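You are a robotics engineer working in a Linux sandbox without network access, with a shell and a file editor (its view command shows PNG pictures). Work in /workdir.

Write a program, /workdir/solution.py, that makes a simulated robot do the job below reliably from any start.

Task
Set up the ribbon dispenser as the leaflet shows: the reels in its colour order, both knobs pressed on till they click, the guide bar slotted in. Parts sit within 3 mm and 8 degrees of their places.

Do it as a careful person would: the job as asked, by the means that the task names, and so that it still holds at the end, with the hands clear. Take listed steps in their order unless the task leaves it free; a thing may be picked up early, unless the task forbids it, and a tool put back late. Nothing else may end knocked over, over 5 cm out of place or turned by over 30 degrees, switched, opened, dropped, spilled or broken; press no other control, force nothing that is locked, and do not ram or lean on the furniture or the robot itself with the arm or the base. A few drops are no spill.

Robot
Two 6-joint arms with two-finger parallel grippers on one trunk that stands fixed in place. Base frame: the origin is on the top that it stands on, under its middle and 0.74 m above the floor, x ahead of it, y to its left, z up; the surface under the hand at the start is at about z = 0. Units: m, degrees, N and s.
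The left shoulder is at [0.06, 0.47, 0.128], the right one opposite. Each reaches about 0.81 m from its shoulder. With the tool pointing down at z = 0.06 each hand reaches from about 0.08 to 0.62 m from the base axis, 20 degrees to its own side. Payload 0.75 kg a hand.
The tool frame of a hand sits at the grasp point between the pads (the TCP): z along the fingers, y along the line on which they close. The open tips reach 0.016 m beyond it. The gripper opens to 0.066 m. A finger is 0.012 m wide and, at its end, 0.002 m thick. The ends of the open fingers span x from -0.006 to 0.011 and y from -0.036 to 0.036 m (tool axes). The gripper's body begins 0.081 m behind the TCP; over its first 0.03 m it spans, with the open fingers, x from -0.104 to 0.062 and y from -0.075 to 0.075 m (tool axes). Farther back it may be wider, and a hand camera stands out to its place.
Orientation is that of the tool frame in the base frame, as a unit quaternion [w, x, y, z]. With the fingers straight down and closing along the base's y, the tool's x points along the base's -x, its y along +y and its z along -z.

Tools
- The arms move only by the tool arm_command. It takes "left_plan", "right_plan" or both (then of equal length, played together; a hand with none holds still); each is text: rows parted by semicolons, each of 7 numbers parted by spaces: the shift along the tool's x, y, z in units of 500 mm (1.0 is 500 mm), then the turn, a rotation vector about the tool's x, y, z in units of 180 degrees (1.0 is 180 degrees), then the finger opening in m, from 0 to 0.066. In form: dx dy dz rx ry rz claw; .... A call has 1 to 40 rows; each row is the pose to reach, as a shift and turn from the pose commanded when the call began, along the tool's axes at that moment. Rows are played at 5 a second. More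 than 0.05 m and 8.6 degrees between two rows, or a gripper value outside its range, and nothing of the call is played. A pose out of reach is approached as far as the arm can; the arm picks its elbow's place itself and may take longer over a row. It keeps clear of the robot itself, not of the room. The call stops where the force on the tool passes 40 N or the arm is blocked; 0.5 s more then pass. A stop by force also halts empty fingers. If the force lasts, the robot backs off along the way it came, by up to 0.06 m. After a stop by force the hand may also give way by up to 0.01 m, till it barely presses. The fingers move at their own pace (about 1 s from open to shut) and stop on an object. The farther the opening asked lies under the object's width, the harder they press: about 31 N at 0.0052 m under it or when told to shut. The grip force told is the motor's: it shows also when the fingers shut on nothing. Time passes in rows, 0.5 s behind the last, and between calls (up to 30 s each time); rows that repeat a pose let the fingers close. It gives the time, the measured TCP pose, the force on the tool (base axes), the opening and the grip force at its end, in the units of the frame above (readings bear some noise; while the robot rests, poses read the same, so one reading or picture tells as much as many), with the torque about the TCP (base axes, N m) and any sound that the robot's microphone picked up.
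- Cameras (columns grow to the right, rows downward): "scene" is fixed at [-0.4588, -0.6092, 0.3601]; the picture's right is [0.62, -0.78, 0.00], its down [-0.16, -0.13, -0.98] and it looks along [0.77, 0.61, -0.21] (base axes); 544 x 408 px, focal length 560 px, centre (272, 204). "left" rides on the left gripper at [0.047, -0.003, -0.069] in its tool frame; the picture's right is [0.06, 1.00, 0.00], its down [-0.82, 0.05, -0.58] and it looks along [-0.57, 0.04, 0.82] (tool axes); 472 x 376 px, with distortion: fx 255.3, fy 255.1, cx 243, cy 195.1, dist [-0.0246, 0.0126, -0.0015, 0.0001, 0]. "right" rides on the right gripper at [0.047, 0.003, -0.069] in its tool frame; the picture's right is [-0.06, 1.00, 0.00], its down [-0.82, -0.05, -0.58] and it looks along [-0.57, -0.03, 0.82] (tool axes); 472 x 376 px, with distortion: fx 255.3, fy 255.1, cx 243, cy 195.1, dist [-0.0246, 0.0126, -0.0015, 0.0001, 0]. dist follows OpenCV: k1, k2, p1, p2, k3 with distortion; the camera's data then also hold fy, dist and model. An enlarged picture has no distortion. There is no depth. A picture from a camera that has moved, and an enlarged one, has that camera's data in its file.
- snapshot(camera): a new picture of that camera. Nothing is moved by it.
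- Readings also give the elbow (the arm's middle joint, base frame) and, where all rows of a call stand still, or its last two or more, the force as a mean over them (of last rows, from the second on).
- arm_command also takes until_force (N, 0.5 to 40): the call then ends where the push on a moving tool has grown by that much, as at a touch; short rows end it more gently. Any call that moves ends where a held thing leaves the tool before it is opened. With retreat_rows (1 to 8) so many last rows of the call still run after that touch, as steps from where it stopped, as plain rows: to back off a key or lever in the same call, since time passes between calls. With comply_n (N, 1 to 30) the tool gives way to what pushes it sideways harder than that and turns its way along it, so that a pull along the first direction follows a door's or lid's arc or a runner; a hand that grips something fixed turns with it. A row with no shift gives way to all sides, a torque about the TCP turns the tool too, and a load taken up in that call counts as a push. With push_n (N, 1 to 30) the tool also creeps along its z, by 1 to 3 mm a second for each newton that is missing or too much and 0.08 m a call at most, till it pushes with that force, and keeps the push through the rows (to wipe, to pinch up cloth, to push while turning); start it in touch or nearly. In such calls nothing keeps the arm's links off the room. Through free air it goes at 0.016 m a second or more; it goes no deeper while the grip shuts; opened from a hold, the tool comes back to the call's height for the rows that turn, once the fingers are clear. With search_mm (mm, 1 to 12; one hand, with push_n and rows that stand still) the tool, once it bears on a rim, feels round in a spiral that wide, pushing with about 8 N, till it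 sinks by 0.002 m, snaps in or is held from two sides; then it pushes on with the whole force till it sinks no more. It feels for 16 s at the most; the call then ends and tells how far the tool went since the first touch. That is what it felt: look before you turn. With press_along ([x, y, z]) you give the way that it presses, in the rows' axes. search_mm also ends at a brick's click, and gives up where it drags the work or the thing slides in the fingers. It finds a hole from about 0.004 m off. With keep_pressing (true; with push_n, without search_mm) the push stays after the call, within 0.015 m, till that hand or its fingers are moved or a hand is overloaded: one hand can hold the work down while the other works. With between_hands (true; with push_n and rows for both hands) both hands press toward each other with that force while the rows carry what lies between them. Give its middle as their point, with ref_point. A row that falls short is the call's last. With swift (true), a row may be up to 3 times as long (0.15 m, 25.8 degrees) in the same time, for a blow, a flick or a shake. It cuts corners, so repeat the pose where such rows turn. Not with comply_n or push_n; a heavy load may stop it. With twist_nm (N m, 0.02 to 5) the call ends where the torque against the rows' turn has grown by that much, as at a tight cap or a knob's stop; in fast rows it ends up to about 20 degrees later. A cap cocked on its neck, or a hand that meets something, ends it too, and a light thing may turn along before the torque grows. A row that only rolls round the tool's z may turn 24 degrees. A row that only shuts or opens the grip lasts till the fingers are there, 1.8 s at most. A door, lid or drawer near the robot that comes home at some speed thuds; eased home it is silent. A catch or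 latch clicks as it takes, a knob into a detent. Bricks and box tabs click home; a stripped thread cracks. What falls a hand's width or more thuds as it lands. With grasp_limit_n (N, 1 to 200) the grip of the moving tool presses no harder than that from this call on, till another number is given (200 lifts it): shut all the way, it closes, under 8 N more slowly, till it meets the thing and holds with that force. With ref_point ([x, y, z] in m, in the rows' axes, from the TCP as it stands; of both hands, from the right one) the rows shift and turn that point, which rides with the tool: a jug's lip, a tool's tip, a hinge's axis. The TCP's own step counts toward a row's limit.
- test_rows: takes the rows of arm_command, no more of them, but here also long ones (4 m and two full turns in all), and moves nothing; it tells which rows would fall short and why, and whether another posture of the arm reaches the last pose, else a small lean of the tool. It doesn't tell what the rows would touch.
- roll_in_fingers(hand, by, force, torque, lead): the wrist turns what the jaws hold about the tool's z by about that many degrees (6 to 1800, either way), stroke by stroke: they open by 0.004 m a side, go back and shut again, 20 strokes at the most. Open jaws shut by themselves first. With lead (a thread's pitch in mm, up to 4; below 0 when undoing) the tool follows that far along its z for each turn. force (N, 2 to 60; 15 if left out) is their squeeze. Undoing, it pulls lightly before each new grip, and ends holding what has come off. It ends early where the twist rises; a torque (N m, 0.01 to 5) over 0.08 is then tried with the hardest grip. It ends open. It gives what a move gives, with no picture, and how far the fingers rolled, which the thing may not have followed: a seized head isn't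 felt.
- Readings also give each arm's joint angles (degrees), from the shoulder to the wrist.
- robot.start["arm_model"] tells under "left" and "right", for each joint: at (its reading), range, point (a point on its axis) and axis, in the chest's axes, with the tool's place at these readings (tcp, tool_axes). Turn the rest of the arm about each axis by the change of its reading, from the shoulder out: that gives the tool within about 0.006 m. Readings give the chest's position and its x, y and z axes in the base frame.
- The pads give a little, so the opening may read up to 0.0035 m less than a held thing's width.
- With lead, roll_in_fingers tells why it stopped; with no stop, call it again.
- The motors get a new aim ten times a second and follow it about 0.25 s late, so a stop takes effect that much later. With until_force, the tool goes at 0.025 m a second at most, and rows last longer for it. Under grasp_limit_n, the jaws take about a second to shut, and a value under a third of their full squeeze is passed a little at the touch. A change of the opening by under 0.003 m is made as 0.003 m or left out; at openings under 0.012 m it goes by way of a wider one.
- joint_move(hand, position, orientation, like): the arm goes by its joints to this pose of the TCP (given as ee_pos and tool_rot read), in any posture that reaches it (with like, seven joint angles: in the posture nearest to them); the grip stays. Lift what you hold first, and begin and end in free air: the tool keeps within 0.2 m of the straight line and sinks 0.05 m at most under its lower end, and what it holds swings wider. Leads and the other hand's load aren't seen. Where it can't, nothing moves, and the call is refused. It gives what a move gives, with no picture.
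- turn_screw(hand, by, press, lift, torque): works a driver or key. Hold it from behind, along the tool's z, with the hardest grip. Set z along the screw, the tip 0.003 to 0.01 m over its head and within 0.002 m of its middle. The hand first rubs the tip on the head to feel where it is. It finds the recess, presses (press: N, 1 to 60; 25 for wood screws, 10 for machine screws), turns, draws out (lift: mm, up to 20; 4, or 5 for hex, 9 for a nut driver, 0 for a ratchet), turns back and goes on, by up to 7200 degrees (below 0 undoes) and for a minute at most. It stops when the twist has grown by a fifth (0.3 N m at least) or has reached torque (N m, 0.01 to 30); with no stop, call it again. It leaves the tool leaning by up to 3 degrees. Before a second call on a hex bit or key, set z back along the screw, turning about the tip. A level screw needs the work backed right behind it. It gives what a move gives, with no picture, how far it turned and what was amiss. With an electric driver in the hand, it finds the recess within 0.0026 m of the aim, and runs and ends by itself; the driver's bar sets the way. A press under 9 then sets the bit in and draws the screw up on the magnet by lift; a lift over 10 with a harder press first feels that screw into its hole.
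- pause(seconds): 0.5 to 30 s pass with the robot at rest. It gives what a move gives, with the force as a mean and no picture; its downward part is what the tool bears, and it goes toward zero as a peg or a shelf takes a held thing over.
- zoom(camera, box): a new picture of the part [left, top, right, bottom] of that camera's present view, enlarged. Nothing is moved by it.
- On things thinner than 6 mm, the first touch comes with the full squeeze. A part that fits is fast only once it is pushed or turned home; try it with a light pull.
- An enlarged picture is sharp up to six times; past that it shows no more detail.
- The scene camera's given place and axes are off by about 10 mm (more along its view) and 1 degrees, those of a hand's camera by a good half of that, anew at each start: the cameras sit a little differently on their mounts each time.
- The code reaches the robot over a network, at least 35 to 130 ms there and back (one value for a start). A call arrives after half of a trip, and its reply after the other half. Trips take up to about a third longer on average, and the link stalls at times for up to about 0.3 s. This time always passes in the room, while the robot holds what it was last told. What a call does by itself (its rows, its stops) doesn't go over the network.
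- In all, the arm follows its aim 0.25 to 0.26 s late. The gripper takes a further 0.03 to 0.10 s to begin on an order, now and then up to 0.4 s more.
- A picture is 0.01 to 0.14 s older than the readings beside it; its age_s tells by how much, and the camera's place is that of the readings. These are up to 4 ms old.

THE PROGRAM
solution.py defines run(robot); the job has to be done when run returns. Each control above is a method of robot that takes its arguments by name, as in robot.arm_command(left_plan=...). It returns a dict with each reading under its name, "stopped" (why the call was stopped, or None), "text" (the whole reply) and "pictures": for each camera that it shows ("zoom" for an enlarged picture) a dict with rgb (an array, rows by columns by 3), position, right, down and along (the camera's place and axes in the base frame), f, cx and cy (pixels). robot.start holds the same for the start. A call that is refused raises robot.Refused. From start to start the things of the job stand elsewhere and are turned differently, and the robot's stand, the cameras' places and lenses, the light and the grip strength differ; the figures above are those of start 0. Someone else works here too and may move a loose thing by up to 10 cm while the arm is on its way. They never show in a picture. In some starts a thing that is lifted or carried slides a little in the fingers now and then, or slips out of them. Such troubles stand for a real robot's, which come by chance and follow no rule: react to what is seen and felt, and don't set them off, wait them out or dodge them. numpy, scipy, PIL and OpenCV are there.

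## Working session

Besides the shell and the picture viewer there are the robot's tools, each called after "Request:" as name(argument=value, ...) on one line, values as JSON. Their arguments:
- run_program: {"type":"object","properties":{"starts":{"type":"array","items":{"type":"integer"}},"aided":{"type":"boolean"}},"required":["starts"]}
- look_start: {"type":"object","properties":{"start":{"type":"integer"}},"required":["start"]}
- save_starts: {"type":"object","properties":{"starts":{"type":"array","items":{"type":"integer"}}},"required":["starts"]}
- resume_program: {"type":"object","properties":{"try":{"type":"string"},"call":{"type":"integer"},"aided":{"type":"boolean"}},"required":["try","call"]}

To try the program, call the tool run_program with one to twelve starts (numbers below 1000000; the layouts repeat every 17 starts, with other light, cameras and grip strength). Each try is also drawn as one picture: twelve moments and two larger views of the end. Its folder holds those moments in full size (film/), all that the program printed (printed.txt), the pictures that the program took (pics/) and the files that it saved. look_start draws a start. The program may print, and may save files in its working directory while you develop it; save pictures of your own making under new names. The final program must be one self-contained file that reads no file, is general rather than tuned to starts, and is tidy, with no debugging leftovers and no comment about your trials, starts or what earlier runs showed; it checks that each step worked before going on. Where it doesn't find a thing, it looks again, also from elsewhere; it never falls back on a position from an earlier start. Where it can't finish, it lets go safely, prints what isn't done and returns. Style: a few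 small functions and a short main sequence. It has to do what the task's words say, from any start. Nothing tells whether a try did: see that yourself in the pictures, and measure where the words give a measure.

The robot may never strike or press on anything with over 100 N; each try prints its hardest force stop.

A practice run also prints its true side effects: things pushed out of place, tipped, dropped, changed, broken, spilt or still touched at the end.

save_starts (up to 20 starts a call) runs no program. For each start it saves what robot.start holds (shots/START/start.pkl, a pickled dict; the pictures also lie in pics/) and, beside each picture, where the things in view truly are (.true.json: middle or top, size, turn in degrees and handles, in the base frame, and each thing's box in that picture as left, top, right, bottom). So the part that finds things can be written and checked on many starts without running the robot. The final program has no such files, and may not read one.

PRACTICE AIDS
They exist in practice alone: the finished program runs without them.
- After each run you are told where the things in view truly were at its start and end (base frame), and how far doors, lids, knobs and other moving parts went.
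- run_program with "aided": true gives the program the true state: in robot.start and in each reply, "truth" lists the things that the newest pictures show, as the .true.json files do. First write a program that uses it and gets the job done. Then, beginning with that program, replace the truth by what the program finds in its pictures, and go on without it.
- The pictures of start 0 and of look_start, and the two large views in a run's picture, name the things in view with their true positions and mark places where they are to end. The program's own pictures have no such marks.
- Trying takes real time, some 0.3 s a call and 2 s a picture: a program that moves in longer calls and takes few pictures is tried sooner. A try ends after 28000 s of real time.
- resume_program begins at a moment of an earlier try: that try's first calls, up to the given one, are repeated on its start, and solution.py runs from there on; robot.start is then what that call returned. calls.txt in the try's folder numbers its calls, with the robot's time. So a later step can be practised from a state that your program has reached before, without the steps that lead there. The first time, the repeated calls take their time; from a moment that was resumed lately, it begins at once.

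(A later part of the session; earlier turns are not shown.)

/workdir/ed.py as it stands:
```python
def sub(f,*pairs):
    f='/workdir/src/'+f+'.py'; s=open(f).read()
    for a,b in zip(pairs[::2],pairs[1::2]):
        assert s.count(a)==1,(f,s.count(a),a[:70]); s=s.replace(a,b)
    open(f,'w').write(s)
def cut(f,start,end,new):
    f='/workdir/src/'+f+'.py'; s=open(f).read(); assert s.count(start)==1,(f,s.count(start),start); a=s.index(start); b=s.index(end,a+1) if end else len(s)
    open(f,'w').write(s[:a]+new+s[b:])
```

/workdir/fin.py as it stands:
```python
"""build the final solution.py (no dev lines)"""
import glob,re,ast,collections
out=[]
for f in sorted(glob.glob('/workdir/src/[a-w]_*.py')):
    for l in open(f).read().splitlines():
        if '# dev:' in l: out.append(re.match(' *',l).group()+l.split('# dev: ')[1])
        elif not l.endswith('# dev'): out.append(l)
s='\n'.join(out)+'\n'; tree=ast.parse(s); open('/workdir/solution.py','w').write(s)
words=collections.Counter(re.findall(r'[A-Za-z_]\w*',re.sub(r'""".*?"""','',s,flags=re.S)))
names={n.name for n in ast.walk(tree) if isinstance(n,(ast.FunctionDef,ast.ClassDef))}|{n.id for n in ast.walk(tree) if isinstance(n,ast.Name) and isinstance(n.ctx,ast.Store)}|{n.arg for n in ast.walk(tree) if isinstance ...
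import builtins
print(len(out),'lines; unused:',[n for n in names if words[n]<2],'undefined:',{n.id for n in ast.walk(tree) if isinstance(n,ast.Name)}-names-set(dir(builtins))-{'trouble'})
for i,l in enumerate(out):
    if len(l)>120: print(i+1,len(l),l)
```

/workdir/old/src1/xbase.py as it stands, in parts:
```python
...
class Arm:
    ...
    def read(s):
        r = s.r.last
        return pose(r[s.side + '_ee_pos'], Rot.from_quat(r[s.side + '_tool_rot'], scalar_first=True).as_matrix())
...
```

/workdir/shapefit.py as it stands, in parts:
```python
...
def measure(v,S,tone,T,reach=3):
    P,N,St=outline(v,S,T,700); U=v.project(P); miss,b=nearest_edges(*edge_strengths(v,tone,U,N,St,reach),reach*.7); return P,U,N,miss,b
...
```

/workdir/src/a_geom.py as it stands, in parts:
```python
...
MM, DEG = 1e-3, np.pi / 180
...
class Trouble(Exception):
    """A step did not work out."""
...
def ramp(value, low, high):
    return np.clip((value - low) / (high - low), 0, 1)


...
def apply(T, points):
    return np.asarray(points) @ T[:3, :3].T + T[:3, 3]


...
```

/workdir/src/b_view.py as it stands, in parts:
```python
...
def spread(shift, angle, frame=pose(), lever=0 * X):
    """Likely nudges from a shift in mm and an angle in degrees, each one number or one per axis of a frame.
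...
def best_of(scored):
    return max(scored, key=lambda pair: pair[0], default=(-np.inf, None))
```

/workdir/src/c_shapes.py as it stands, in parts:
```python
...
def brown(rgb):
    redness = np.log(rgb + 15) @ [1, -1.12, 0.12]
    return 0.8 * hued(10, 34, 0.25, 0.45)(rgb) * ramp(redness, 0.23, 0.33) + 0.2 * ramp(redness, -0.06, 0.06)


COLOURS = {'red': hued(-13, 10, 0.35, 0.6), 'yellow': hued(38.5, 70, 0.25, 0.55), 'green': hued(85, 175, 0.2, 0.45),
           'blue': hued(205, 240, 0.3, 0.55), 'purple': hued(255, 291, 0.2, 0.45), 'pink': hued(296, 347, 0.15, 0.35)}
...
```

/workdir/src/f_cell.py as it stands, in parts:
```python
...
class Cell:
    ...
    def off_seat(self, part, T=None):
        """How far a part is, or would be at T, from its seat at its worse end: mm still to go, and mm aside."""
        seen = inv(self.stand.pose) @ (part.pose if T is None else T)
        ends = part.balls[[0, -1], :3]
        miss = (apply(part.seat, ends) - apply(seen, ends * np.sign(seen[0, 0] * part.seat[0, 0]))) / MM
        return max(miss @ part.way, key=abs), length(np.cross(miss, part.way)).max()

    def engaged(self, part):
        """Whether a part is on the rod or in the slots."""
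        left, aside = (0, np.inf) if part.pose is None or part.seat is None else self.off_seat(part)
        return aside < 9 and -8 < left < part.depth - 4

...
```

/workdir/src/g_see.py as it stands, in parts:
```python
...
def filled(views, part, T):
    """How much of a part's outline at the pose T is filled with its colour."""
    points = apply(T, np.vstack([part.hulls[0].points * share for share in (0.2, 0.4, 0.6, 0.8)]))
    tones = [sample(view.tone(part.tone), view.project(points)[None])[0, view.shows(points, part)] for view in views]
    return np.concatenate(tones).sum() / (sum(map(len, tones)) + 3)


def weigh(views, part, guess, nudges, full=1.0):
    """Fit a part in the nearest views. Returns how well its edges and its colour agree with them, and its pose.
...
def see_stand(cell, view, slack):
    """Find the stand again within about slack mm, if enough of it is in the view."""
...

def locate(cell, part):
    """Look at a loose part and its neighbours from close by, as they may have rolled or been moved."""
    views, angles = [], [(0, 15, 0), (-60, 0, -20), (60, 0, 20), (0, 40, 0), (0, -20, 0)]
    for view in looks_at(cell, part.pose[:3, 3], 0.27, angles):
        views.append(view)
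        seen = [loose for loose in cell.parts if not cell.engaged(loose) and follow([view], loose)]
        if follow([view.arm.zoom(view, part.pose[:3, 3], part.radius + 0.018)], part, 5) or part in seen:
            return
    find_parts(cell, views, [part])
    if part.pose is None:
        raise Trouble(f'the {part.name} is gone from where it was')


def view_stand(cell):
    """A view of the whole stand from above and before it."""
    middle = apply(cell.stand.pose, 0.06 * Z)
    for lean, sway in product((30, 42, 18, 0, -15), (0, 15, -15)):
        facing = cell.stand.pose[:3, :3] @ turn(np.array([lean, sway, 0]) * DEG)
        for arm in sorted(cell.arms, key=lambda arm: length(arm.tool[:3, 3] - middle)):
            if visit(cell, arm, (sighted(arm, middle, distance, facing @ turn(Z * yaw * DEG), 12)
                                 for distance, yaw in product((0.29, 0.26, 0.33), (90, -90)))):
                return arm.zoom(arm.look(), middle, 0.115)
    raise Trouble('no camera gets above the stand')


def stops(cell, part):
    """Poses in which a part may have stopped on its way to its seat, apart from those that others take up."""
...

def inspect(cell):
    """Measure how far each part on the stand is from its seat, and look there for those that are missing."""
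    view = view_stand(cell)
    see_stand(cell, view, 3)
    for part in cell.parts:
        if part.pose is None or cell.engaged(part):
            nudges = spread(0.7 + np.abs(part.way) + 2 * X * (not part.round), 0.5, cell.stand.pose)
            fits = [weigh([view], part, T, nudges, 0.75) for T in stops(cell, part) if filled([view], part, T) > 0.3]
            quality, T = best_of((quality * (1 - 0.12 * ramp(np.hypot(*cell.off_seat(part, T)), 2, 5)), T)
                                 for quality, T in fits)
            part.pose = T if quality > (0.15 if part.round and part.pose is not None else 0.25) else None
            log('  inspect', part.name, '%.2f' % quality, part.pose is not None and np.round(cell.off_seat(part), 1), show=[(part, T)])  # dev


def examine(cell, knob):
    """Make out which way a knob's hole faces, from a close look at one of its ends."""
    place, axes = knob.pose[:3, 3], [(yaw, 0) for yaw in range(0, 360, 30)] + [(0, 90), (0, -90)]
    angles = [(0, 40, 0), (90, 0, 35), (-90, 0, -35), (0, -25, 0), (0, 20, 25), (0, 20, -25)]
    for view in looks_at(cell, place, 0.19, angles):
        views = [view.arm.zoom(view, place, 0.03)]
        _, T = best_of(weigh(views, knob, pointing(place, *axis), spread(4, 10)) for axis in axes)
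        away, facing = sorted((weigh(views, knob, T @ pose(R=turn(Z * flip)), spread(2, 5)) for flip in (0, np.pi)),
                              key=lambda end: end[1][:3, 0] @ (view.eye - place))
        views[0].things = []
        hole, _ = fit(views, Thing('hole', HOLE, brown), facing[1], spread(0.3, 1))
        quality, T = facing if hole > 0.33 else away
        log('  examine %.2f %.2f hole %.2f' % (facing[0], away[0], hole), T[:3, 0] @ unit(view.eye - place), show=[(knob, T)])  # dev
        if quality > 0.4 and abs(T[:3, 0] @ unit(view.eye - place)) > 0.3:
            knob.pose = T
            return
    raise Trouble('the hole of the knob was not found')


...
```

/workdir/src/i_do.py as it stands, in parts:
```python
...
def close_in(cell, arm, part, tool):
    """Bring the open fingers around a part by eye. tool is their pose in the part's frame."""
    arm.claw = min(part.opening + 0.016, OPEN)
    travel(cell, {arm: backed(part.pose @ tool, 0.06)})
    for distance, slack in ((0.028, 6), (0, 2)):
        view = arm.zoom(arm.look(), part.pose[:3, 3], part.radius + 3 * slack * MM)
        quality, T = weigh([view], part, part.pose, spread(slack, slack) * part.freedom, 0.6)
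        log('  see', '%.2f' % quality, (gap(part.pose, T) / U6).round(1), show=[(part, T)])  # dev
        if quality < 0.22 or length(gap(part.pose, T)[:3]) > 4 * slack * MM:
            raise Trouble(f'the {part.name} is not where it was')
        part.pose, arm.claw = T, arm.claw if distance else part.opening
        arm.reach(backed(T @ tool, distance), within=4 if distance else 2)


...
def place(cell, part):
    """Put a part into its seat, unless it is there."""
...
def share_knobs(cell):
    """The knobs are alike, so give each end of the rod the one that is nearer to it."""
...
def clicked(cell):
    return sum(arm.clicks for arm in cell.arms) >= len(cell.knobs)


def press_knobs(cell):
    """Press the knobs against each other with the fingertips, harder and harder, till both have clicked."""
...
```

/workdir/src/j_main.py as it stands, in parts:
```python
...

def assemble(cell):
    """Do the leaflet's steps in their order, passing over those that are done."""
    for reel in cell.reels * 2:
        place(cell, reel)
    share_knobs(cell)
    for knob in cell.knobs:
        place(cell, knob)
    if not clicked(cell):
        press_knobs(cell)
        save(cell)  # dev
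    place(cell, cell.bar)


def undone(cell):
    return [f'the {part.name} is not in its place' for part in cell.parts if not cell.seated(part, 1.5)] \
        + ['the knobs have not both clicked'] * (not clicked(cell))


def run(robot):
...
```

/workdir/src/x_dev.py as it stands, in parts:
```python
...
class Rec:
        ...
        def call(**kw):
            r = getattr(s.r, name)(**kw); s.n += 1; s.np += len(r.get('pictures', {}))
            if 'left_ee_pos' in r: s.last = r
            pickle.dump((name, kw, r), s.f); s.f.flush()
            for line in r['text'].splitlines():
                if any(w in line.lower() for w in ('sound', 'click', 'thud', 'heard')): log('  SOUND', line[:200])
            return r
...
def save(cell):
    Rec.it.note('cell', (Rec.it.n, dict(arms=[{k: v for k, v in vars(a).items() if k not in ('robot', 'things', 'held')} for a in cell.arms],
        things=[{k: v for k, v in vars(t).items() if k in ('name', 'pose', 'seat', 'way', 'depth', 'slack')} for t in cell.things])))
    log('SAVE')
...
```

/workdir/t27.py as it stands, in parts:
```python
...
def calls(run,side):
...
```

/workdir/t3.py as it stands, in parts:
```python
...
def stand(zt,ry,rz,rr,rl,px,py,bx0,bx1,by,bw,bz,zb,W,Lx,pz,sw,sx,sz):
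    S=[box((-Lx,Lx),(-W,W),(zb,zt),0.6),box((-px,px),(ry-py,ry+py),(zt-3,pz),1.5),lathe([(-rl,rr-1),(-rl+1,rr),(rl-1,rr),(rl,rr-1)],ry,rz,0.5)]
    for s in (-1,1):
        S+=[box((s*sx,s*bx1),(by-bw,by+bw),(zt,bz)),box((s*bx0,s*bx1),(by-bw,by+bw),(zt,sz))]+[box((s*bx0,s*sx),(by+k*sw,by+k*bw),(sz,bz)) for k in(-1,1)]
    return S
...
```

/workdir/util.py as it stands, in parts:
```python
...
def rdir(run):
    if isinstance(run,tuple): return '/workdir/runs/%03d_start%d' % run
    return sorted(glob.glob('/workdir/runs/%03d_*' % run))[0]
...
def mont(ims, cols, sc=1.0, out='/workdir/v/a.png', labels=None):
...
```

View /workdir/runs/025_start112/film.png

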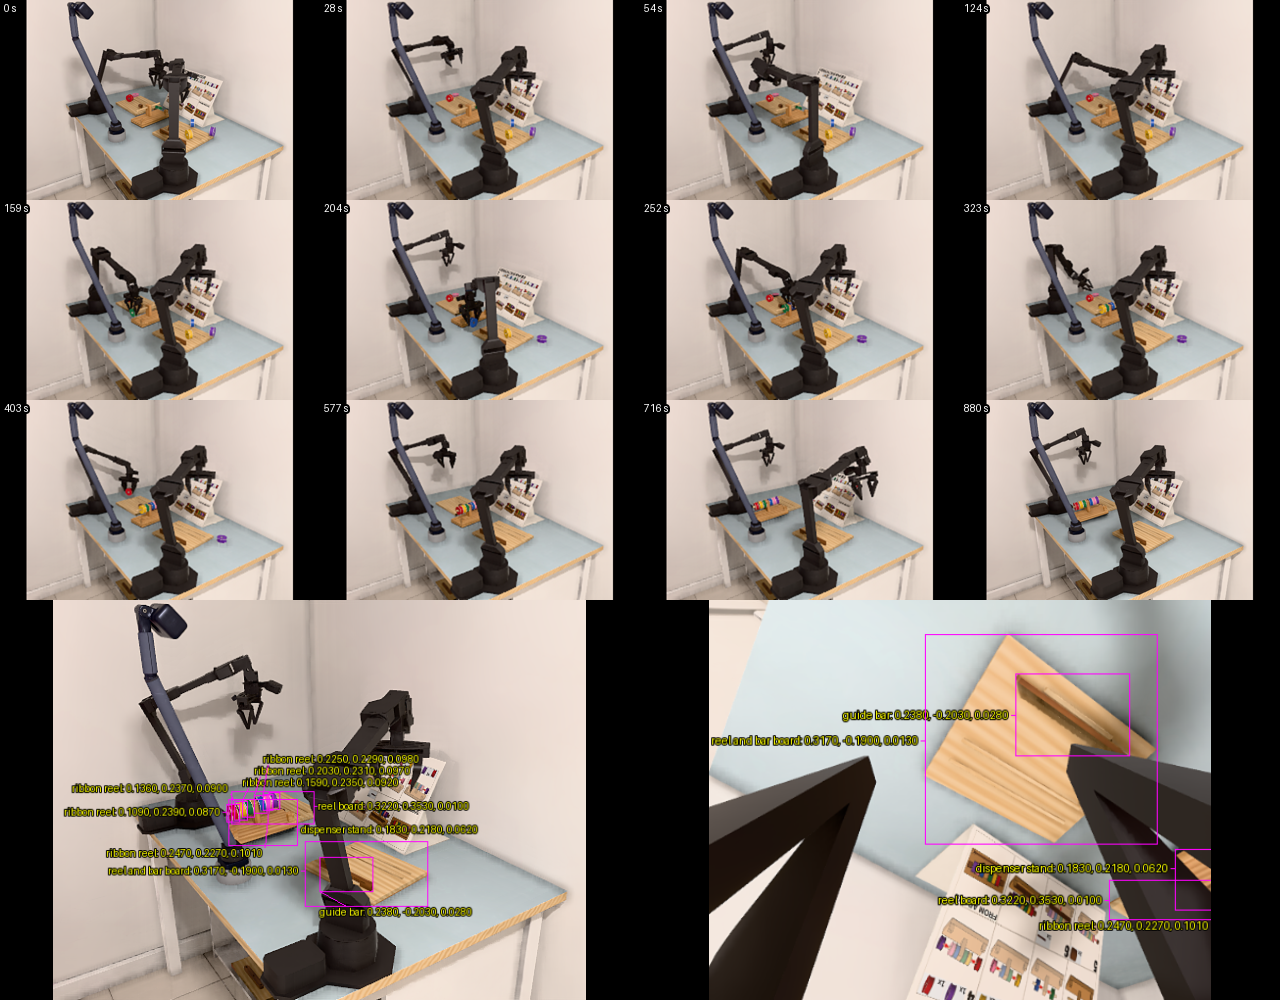

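```bash
cd /workdir && cat > pv.py <<'EOF'
"""pv.py run start call.. : pictures of a final-build run by call number"""
from util import *
import sys
d=rdir((int(sys.argv[1]),int(sys.argv[2]))); calls=[l.split() for l in open(d+'/calls.txt')]
files=sorted(glob.glob(d+'/pics/*.png')); pc=[c for c in calls if c[3] in('snapshot','zoom')]
files=files[len(files)-len(pc):]; F={int(c[0]):f for c,f in zip(pc,files)}
ks=[k for a in sys.argv[3:] for k in range(int(a.split('-')[0]),int(a.split('-')[-1])+1) if k in F]
print([(k,F[k].split('/')[-1]) for k in ks])
mont([cv2.resize(cv2.imread(F[k])[...,::-1],(340,300),interpolation=cv2.INTER_AREA) for k in ks],4,labels=ks)
EOF
sed -n '380,452p' runs/025_start112/calls.txt | awk '{printf "%s:%s ", $1, substr($4,1,4)}'; echo; python3 pv.py 25 112 389 412-445
```

```text
380:arm_ 381:snap 382:arm_ 383:arm_ 384:arm_ 385:arm_ 386:snap 387:zoom 388:arm_ 389:arm_ 390:join 391:join 392:arm_ 393:arm_ 394:snap 395:snap 396:arm_ 397:snap 398:snap 399:arm_ 400:snap 401:snap 402:arm_ 403:snap 404:snap 405:arm_ 406:snap 407:snap 408:arm_ 409:snap 410:snap 411:arm_ 412:snap 413:snap 414:arm_ 415:snap 416:snap 417:arm_ 418:snap 419:snap 420:arm_ 421:snap 422:snap 423:arm_ 424:snap 425:zoom 426:arm_ 427:arm_ 428:snap 429:zoom 430:arm_ 431:snap 432:zoom 433:arm_ 434:snap 435:zoom 436:arm_ 437:arm_ 438:arm_ 439:snap 440:arm_ 441:arm_ 442:join 443:arm_ 444:snap 445:arm_ 446:arm_ 447:arm_ 448:arm_ 449:join 450:arm_ 451:join 452:arm_ 
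[(412, '451_left.png'), (413, '452_right.png'), (415, '454_left.png'), (416, '455_right.png'), (418, '457_left.png'), (419, '458_right.png'), (421, '460_left.png'), (422, '461_right.png'), (424, '463_right.png'), (425, '464_zoom.png'), (428, '468_left.png'), (429, '469_zoom.png'), (431, '471_left.png'), (432, '472_zoom.png'), (434, '474_left.png'), (435, '475_zoom.png'), (439, '479_left.png'), (444, '484_left.png')]
```

View /workdir/v/a.png

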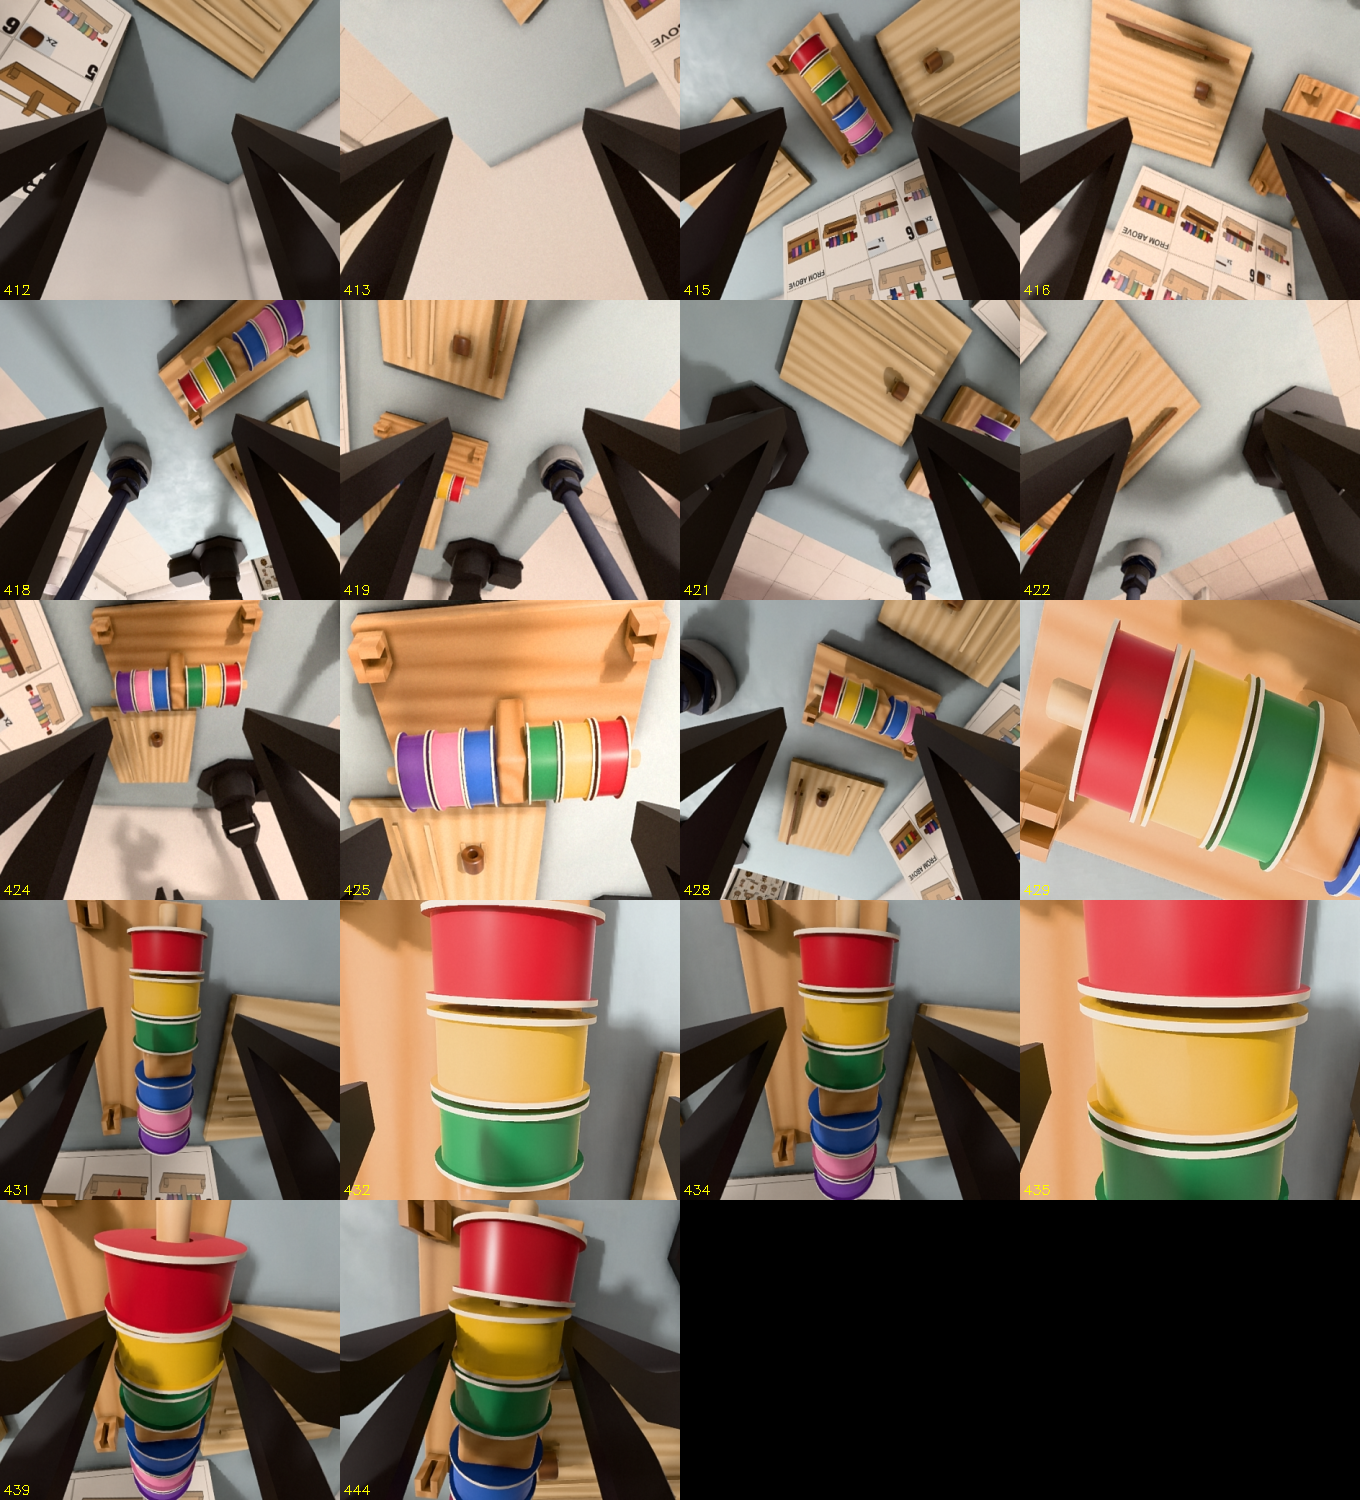

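```bash
cd /workdir
cat > t65.py <<'EOF'
from sh import *
d='runs/025_start112/pics/'
def im(n): return cv2.imread(glob.glob(d+'%03d_*.png'%n)[0])[...,::-1].astype(np.float32)
def gains(t): l=np.log(5+t); return np.exp([-0.07-(l[0]-l[1]),0,0.04-(l[2]-l[1])]).astype(np.float32)
gr=gains(np.median(im(458)[20:130,330:450].reshape(-1,3),0)); gl=gains(np.median(im(457)[20:130,130:200].reshape(-1,3),0)); print(gr,gl)
def hsv(n,g,x0,x1,y0,y1):
    I=im(n); H,W=I.shape[:2]; p=I[int(y0*H/300):int(y1*H/300),int(x0*W/340):int(x1*W/340)]
    h=cv2.cvtColor(p*g,cv2.COLOR_RGB2HSV).reshape(-1,3); print(n,np.median(p.reshape(-1,3),0),np.percentile(h,[10,50,90],axis=0).T.round(2).tolist(),COLOURS['yellow'](p*g).mean())
hsv(464,gr,225,247,125,190); hsv(464,gr,120,250,20,90); hsv(464,gr,60,120,230,280)
hsv(472,gl,110,235,125,190); hsv(472,gl,40,80,20,150); hsv(479,gl,130,205,145,185)
EOF
python3 t65.py 2>&1 | cut -c1-330 | sed 's/\([0-9]\.[0-9][0-9]\)[0-9]*/\1/g' | head
```

```text
[0.92 1.     1.07 ] [0.97 1.     1.03]
464 [255. 216. 140.] [[44.23, 46.21, 50.11], [0.22, 0.36, 0.47], [233.93, 236.71, 236.71]] 0.32
464 [241. 162.  95.] [[28.53, 29.78, 31.9], [0.4, 0.53, 0.59], [188.44, 223.72, 236.71]] 0.0
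464 [253. 196. 135.] [[32.17, 34.22, 39.08], [0.26, 0.38, 0.44], [199.58, 234.86, 236.71]] 0.00
472 [241. 195. 118.] [[37.7, 38.96, 41.81], [0.36, 0.48, 0.74], [217.37, 234.92, 236.87]] 0.50
472 [235. 171. 118.] [[26.84, 27.61, 29.71], [0.37, 0.47, 0.59], [175.46, 229.07, 232.97]] 0.0
479 [206. 155.  19.] [[43.22, 44.83, 45.43], [0.86, 0.9, 0.95], [121.85, 200.8, 221.27]] 0.99
```

```bash
cd /workdir && cat > e8.py <<'EOF'
from ed import *
sub('g_see','''def view_stand(cell):
    """A view of the whole stand from above and before it."""
    middle = apply(cell.stand.pose, 0.06 * Z)
    for lean, sway in product((30, 42, 18, 0, -15), (0, 15, -15)):''',
'''def view_stand(cell, wanted):
    """A view of the whole stand from above, leaning toward its front by about the wanted degrees."""
    middle = apply(cell.stand.pose, 0.06 * Z)
    for lean, sway in product(sorted((42, 30, 18, 0, -15), key=lambda lean: abs(lean - wanted)), (0, 15, -15)):''')
cut('g_see','def inspect(cell):','def examine(','''def measure(cell, view, part):
    """Note where a part sits on the stand. Returns whether the view shows it there."""
    expected = part.round and part.pose is not None
    full = 0.45 if expected and part in cell.reels else 0.75  # glare pales a ribbon
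    nudges = spread(0.7 + np.abs(part.way) + 2 * X * (not part.round), 0.5, cell.stand.pose)
    fits = [weigh([view], part, T, nudges, full) for T in stops(cell, part) if filled([view], part, T) > 0.4 * full]
    quality, T = best_of((quality * (1 - 0.12 * ramp(np.hypot(*cell.off_seat(part, T)), 2, 5)), T)
                         for quality, T in fits)
    shown = quality > (0.15 if expected else 0.25)
    if shown:
        part.pose = T
    log('  inspect', part.name, '%.2f' % quality, shown and np.round(cell.off_seat(part), 1), show=[(part, T)])  # dev
    return shown


def inspect(cell):
    """Measure the parts on the stand and look there for those that are missing, from several sides if need be."""
    parts = [part for part in cell.parts if part.pose is None or cell.engaged(part)]
    for lean in (30, 18, 42):
        view = view_stand(cell, lean)
        see_stand(cell, view, 3)
        parts = [part for part in parts if not measure(cell, view, part)]
        if not parts:
            break
    for part in parts:
        part.pose = None


''')
sub('f_cell','return aside < 9 and','return aside < max(9, part.width / 2 / MM) and')
sub('i_do','''        locate(cell, part)
''','''        locate(cell, part)
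        if cell.engaged(part):
            raise Trouble(f'the {part.name} is on the stand already')
''')
EOF
python3 e8.py && python3 fin.py; for s in 111 114; do grep -n "joint_move" runs/025_start$s/calls.txt | awk '{printf "%s ", $1}'; echo; done
```

```text
1575 lines; unused: [] undefined: set()
3:3 5:5 492:492 494:494 564:564 566:566 
3:3 5:5 21:21 548:548 549:549 588:588 668:668 669:669 
```

```bash
cd /workdir && python3 pv.py 25 111 478-491 520-530 | cut -c1-300; cp v/a.png v/b.png; python3 pv.py 25 114 536-547 578-586 | cut -c1-300
```

```text
[(481, '522_right.png'), (483, '524_right.png'), (486, '527_left.png'), (488, '529_left.png'), (522, '565_left.png'), (523, '566_zoom.png'), (525, '568_left.png'), (526, '569_zoom.png'), (530, '573_left.png')]
[(537, '579_right.png'), (539, '581_right.png'), (541, '583_right.png'), (579, '623_left.png'), (580, '624_zoom.png'), (582, '626_left.png'), (583, '627_zoom.png')]
```

View /workdir/v/b.png

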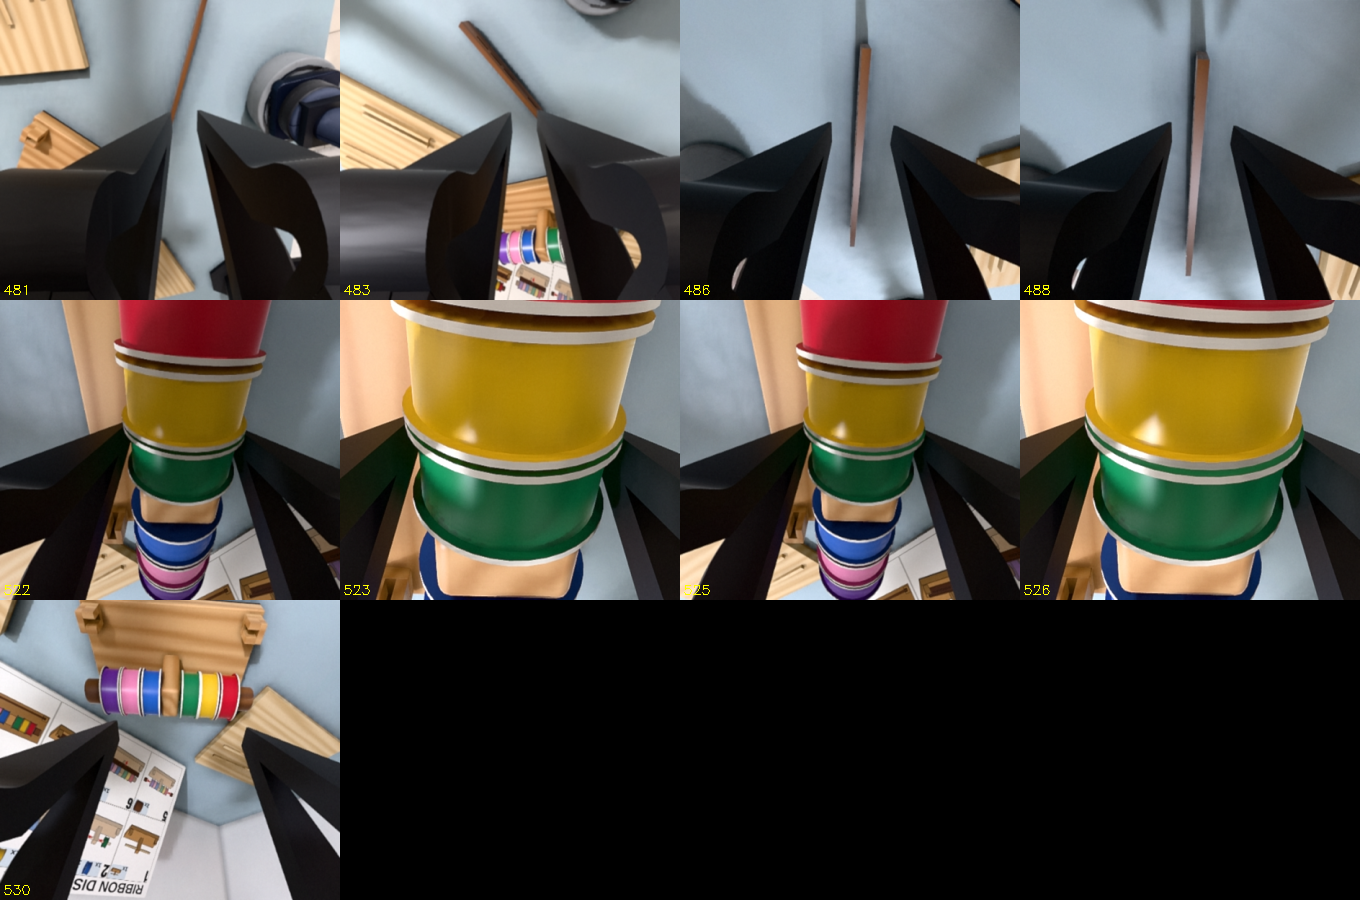

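View /workdir/v/a.png

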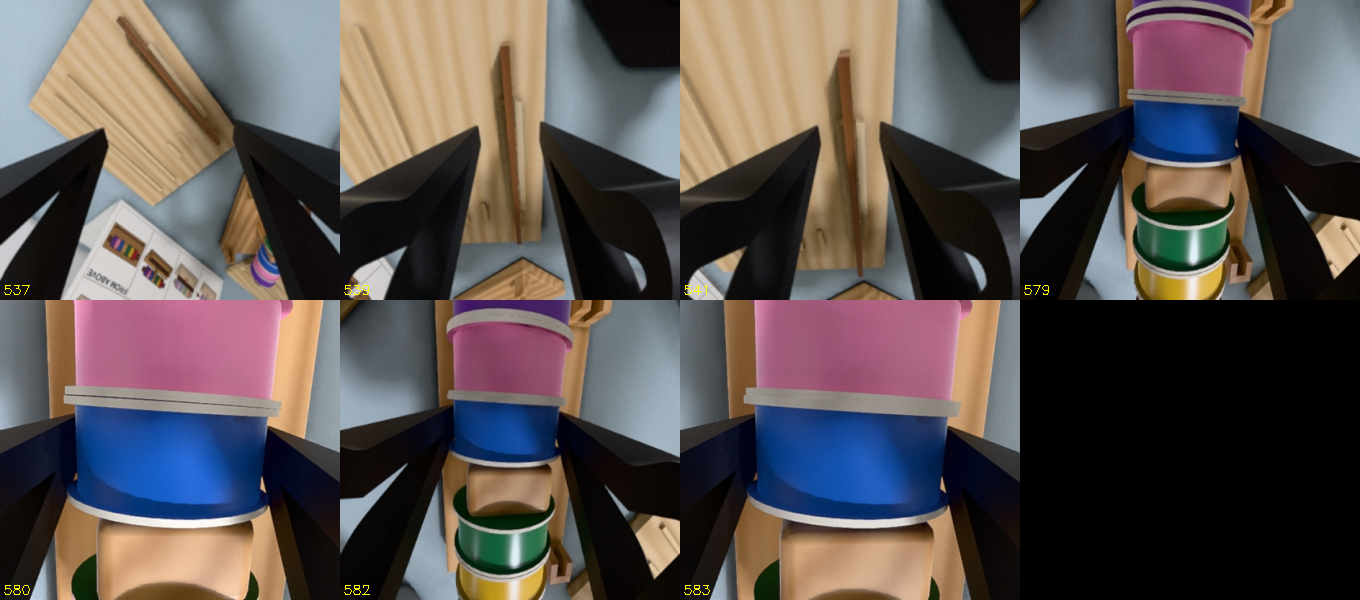

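```bash
cd /workdir; sed -n '540,550p;588,668p' runs/025_start114/calls.txt | awk '{printf "%s:%s:%s ", $1, $2, substr($4,1,1)}'; echo; python3 pv.py 25 114 552-559 596-650 | cut -c1-100
```

```text
540:636.0:a 541:636.1:s 542:637.6:a 543:638.9:a 544:641.0:a 545:642.0:a 546:643.2:a 547:645.1:a 548:646.0:j 549:646.8:j 550:649.3:a 588:698.5:j 589:699.5:a 590:699.6:s 591:699.8:z 592:705.5:a 593:705.6:s 594:705.8:z 595:707.3:a 596:708.9:a 597:709.1:s 598:709.2:z 599:710.7:a 600:712.4:a 601:714.0:a 602:715.7:a 603:715.8:s 604:717.0:a 605:717.2:s 606:718.4:a 607:718.5:s 608:719.9:a 609:721.7:a 610:725.6:a 611:725.9:s 612:726.0:z 613:731.8:a 614:735.4:a 615:735.5:s 616:735.7:z 617:737.2:a 618:737.3:s 619:737.4:z 620:738.9:a 621:740.3:a 622:740.5:s 623:740.5:z 624:741.8:a 625:741.9:s 626:742.1:z 627:743.3:a 628:743.4:s 629:743.5:z 630:745.8:a 631:747.7:a 632:751.3:a 633:755.0:a 634:755.1:s 635:755.2:z 636:759.8:a 637:759.9:s 638:763.1:a 639:763.2:s 640:764.7:a 641:764.8:s 642:766.3:a 643:767.5:a 644:769.4:a 645:769.7:s 646:772.5:a 647:772.6:s 648:774.6:a 649:774.7:s 650:776.0:a 651:777.0:a 652:777.1:s 653:779.0:a 654:780.6:a 655:785.3:a 656:787.7:a 657:790.9:a 658:791.1:s 659:795.9:a 660:797.5:a 661:798.7:a 662:800.6:a 663:804.2:a 664:804.4:s 665:804.5:z 666:807.6:a 667:808.9:a 668:809.8:j 
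[(552, '595_left.png'), (553, '596_right.png'), (555, '598_left.png'), (556, '599_right.png'), (558,
```

View /workdir/v/a.png

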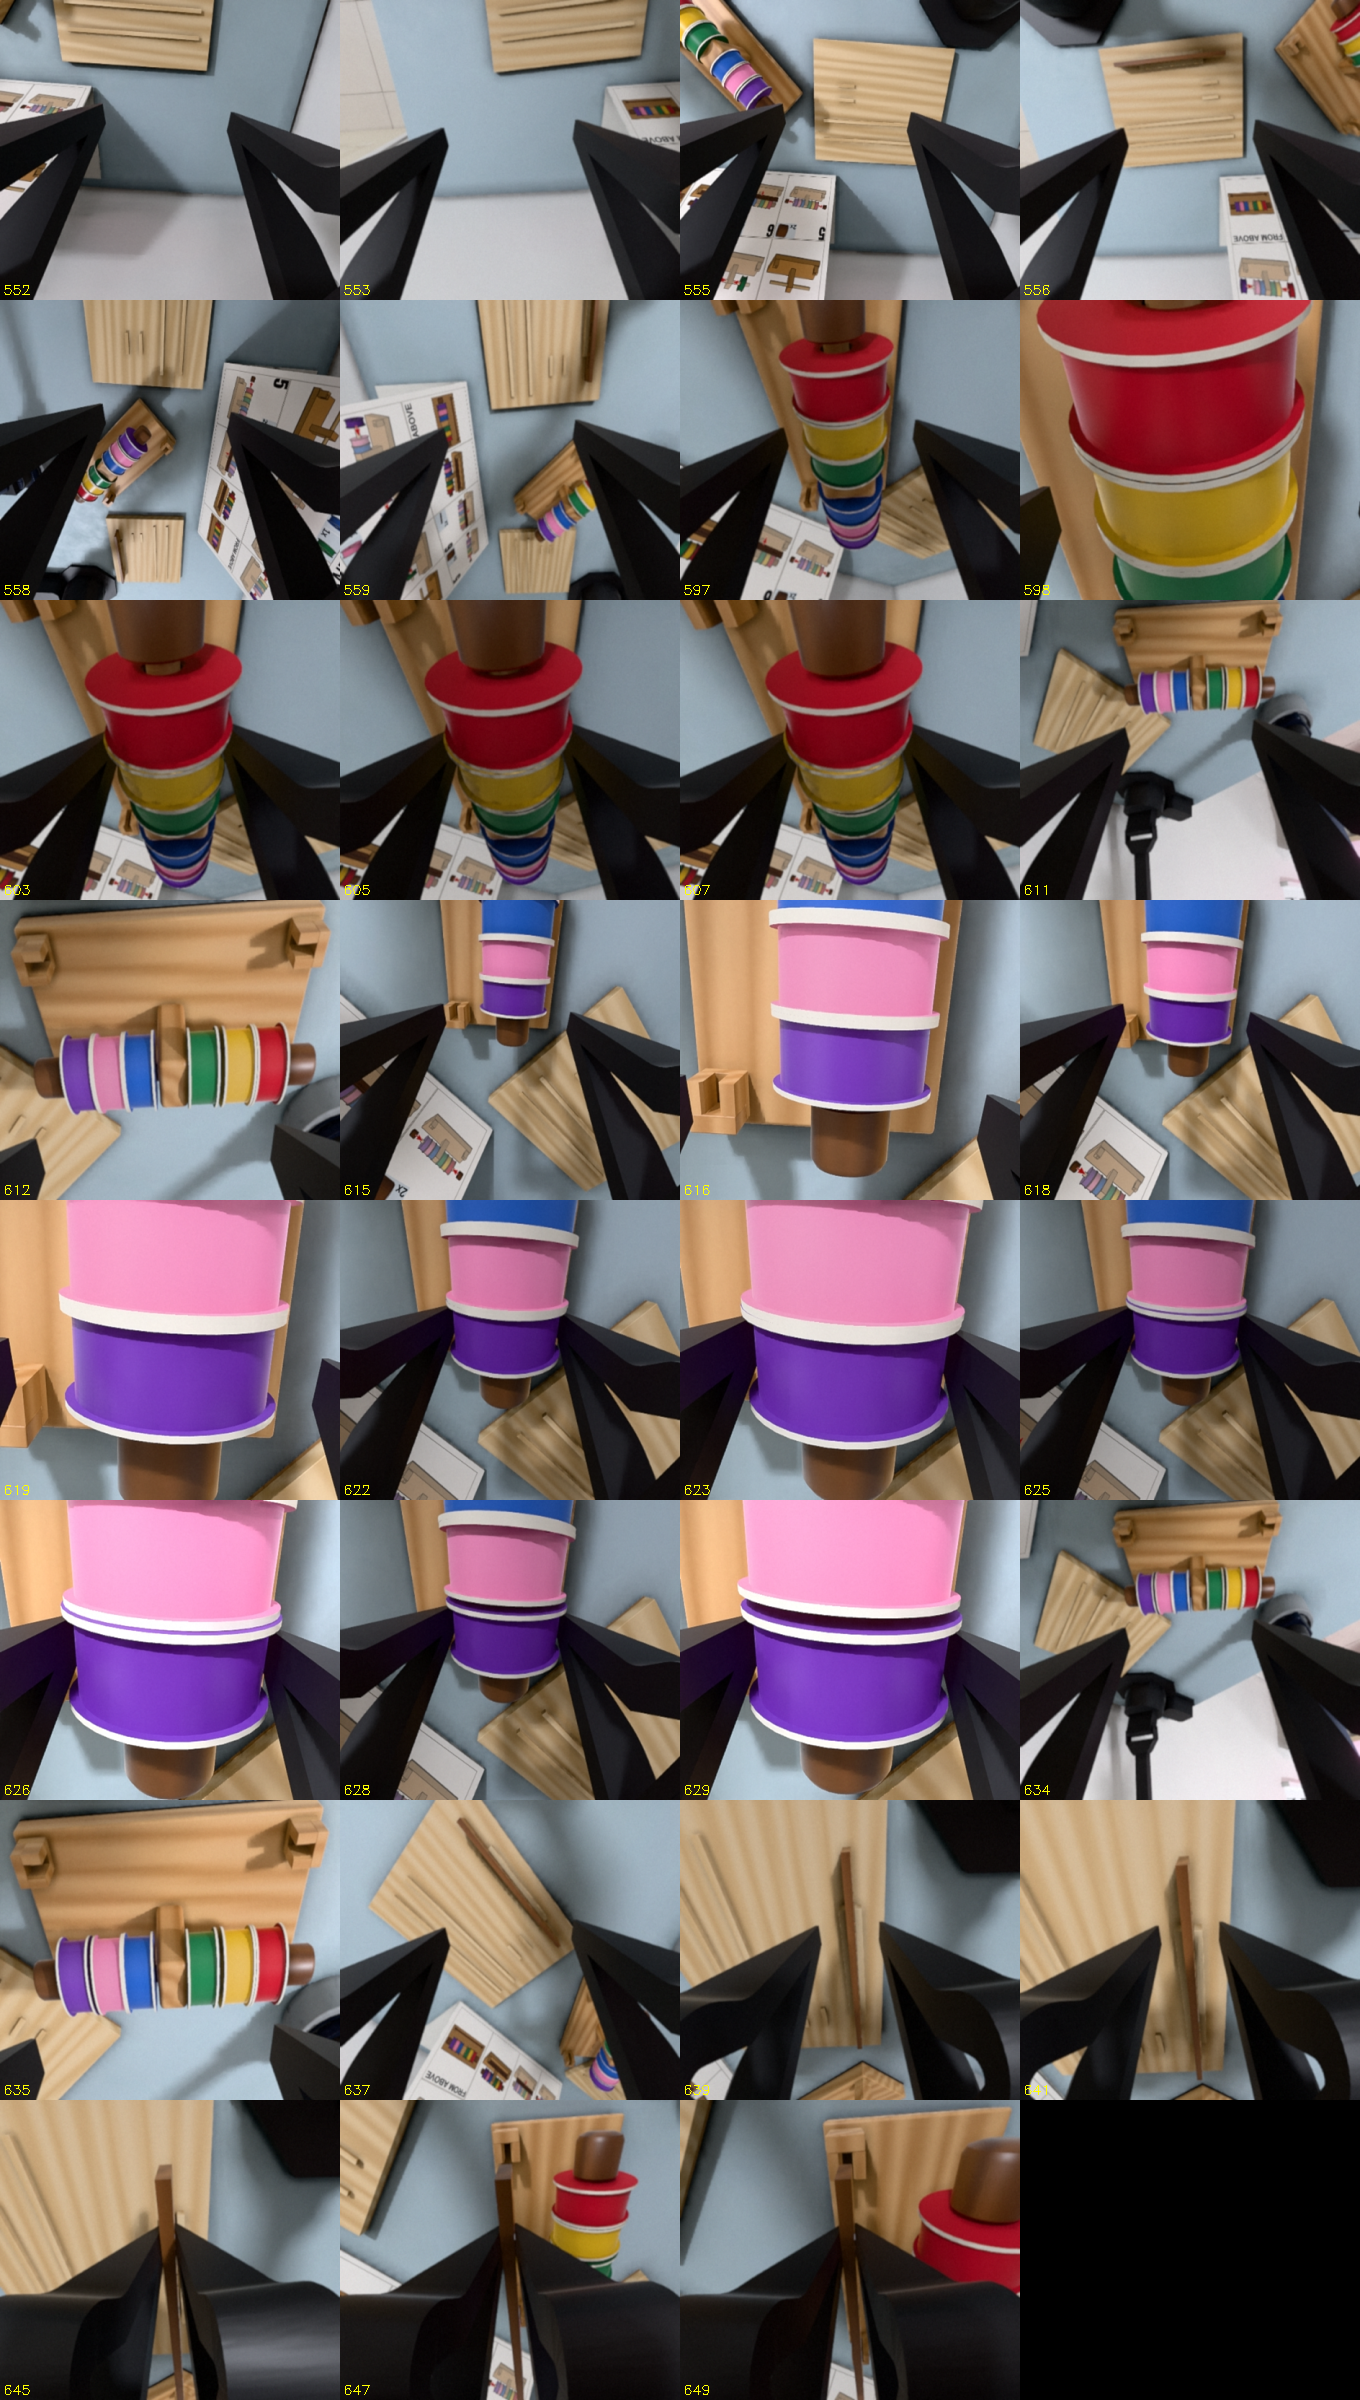

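```bash
cd /workdir && cat runs/01[6-9]_*/printed.txt runs/02*_*/printed.txt | grep "Trying" | sed 's/row [0-9]*//; s/\(red\|green\|blue\|pink\|purple\|yellow\) reel/reel/' | cut -c14-120 | sort | uniq -c | sort -rn | head -24; grep -l "left the tool" runs/*/printed.txt; ls -d runs/01[6-9]_* runs/02*_* | wc -l
cat > t66.py <<'EOF'
"""reel shifts (est) across the knob press and bar"""
import re,glob,numpy as np
for f in sorted(glob.glob('runs/02[2-4]_*/log.txt')):
    t=open(f).read(); a,b=t.split(' press ',1)
    g=lambda s:{m[0]:float(m[1]) for m in re.findall(r'inspect (\w+) reel [\d.]+ \[ *(-?[\d.]+)',s)}
    A,B=g(a),g(b); d=np.array([(B[k]-A[k])*s for k,s in zip('red yellow green blue pink purple'.split(),(-1,-1,-1,1,1,1))])
    print(f[5:18].split('/')[0],'%.1f/%.1f/%.1f'%(d.mean(),np.abs(d).max(),max(map(abs,B.values()))),end='  ')
EOF
python3 t66.py | head
```

```text
    125  no grip on the guide bar
     32  the guide bar has not been found
     25  the stand is not where it was
     21  the reel is not where it was
     17  the guide bar is not where it was
     17  the grip on the guide bar failed
     12  no clear way for the left arm
     12  no camera gets above the stand
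     10  the knob is not where it was
      9  the guide bar is gone from where it was
      7  the guide bar does not stay in its seat
      4  the knob did not go in
      3  the reel has not been found
      3  the guide bar does not sit in the fingers
      3  stopped in  (right hand): the held thing left the tool; the commanded pose is now the measured one
      2  the knob did not go onto the rod
      2  something is in the way of the left hand
      1  the reel does not stay in its seat
      1  the reel does not sit in the fingers
      1  the knob has not been found
      1  the guide bar could not be lined up
      1  stopped in  (right hand): the arm was blocked (hand on something outside); the commanded pose is now the m
      1  stopped in  (left hand): the arm was blocked (hand on something outside); the commanded pose is now the me
      1  something is in the way of the right hand
runs/016_start12/printed.txt
runs/016_start6/printed.txt
runs/025_start114/printed.txt
78
022_start68 0.3/1.4/1.6  022_start69 0.0/0.1/0.7  022_start70 0.0/0.1/1.7  022_start71 -0.1/0.1/1.5  022_start72 0.1/0.2/1.3  022_start73 0.1/0.4/1.1  022_start74 -0.1/0.1/1.2  022_start75 0.1/0.2/1.3  022_start76 0.6/0.8/1.2  022_start77 0.0/0.1/1.3  023_start78 -0.1/0.2/0.8  023_start79 1.1/1.3/1.4  023_start80 -0.2/1.5/1.2  023_start81 -1.2/1.5/2.3  023_start82 0.4/0.6/2.1  023_start83 0.0/0.2/1.8  023_start84 0.3/0.4/2.0  023_start85 0.0/0.2/1.0  023_start86 0.0/0.1/1.5  023_start89 0.0/0.3/1.6  024_start101 0.5/0.6/1.4  024_start103 0.1/0.1/1.5  024_start106 -0.0/0.2/1.1  024_start87 -0.0/0.2/1.0  024_start88 -0.0/0.2/1.3  024_start90 0.0/0.2/1.7  024_start91 -0.1/0.2/1.6  024_start97 -0.5/0.6/1.9  024_start98 -0.0/0.2/0.9  024_start99 -0.0/0.1/1.1  
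```

```bash
cd /workdir && cat > e9.py <<'EOF'
from ed import *
cut('j_main','def assemble(cell):','def undone(','''def place_all(cell, parts):
    """Place the parts in turn, and then once more any that a later one has shifted."""
    for part in parts * 2:
        place(cell, part)


def assemble(cell):
    """Do the leaflet's steps in their order, passing over those that are done."""
    place_all(cell, cell.reels)
    share_knobs(cell)
    place_all(cell, cell.knobs)
    if not clicked(cell):
        press_knobs(cell)
        inspect(cell)
        place_all(cell, cell.reels)
        save(cell)  # dev
    place(cell, cell.bar)


''')
EOF
python3 e9.py
python3 - <<'EOF' 2>&1 | head -20
from sh import *
for n in (527,529):
    I=cv2.GaussianBlur(cv2.imread('runs/025_start111/pics/%d_left.png'%n)[...,::-1].astype(np.float32),(0,0),0.6)
    J=cv2.imread('runs/025_start111/pics/573_left.png')[...,::-1].astype(np.float32); l=np.log(5+np.median(J[10:90,390:460].reshape(-1,3),0)); g=np.exp([-0.07-(l[0]-l[1]),0,0.04-(l[2]-l[1])]).astype(np.float32)
    a,b=((186,50),(172,240)) if n==527 else ((183,60),(169,270))
    p=(np.linspace(a,b,9)*[472/340,376/300]).round().astype(int); c=(I*g)[p[:,1],p[:,0]]
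    print(g,brown(c[None]).round(2),cv2.cvtColor(c[None],cv2.COLOR_RGB2HSV)[0,:,:2].T.round(2))
EOF
```

```text
[1.0319 1.     0.9626] [[1.   1.   0.85 0.26 0.2  0.2  0.2  0.2  0.2 ]] [[23.48 21.94 20.27 18.   14.09 10.03 10.1  12.71 14.04]
 [ 0.62  0.57  0.49  0.37  0.26  0.18  0.17  0.24  0.29]]
[1.0319 1.     0.9626] [[0.87 1.   0.43 0.2  0.2  0.2  0.2  0.2  0.2 ]] [[21.87 20.8  17.79 13.81  8.61  6.25  9.7  14.45 14.74]
 [ 0.53  0.53  0.4   0.27  0.17  0.13  0.18  0.24  0.23]]
```

```bash
cd /workdir && python3 - <<'EOF'
from ed import *
sub('i_do','spread(slack, slack) * part.freedom, 0.6)','spread(slack, slack) * part.freedom, 0.45)')
EOF
python3 fin.py && cp -r src old/src_026
```

```text
1581 lines; unused: [] undefined: set()
```

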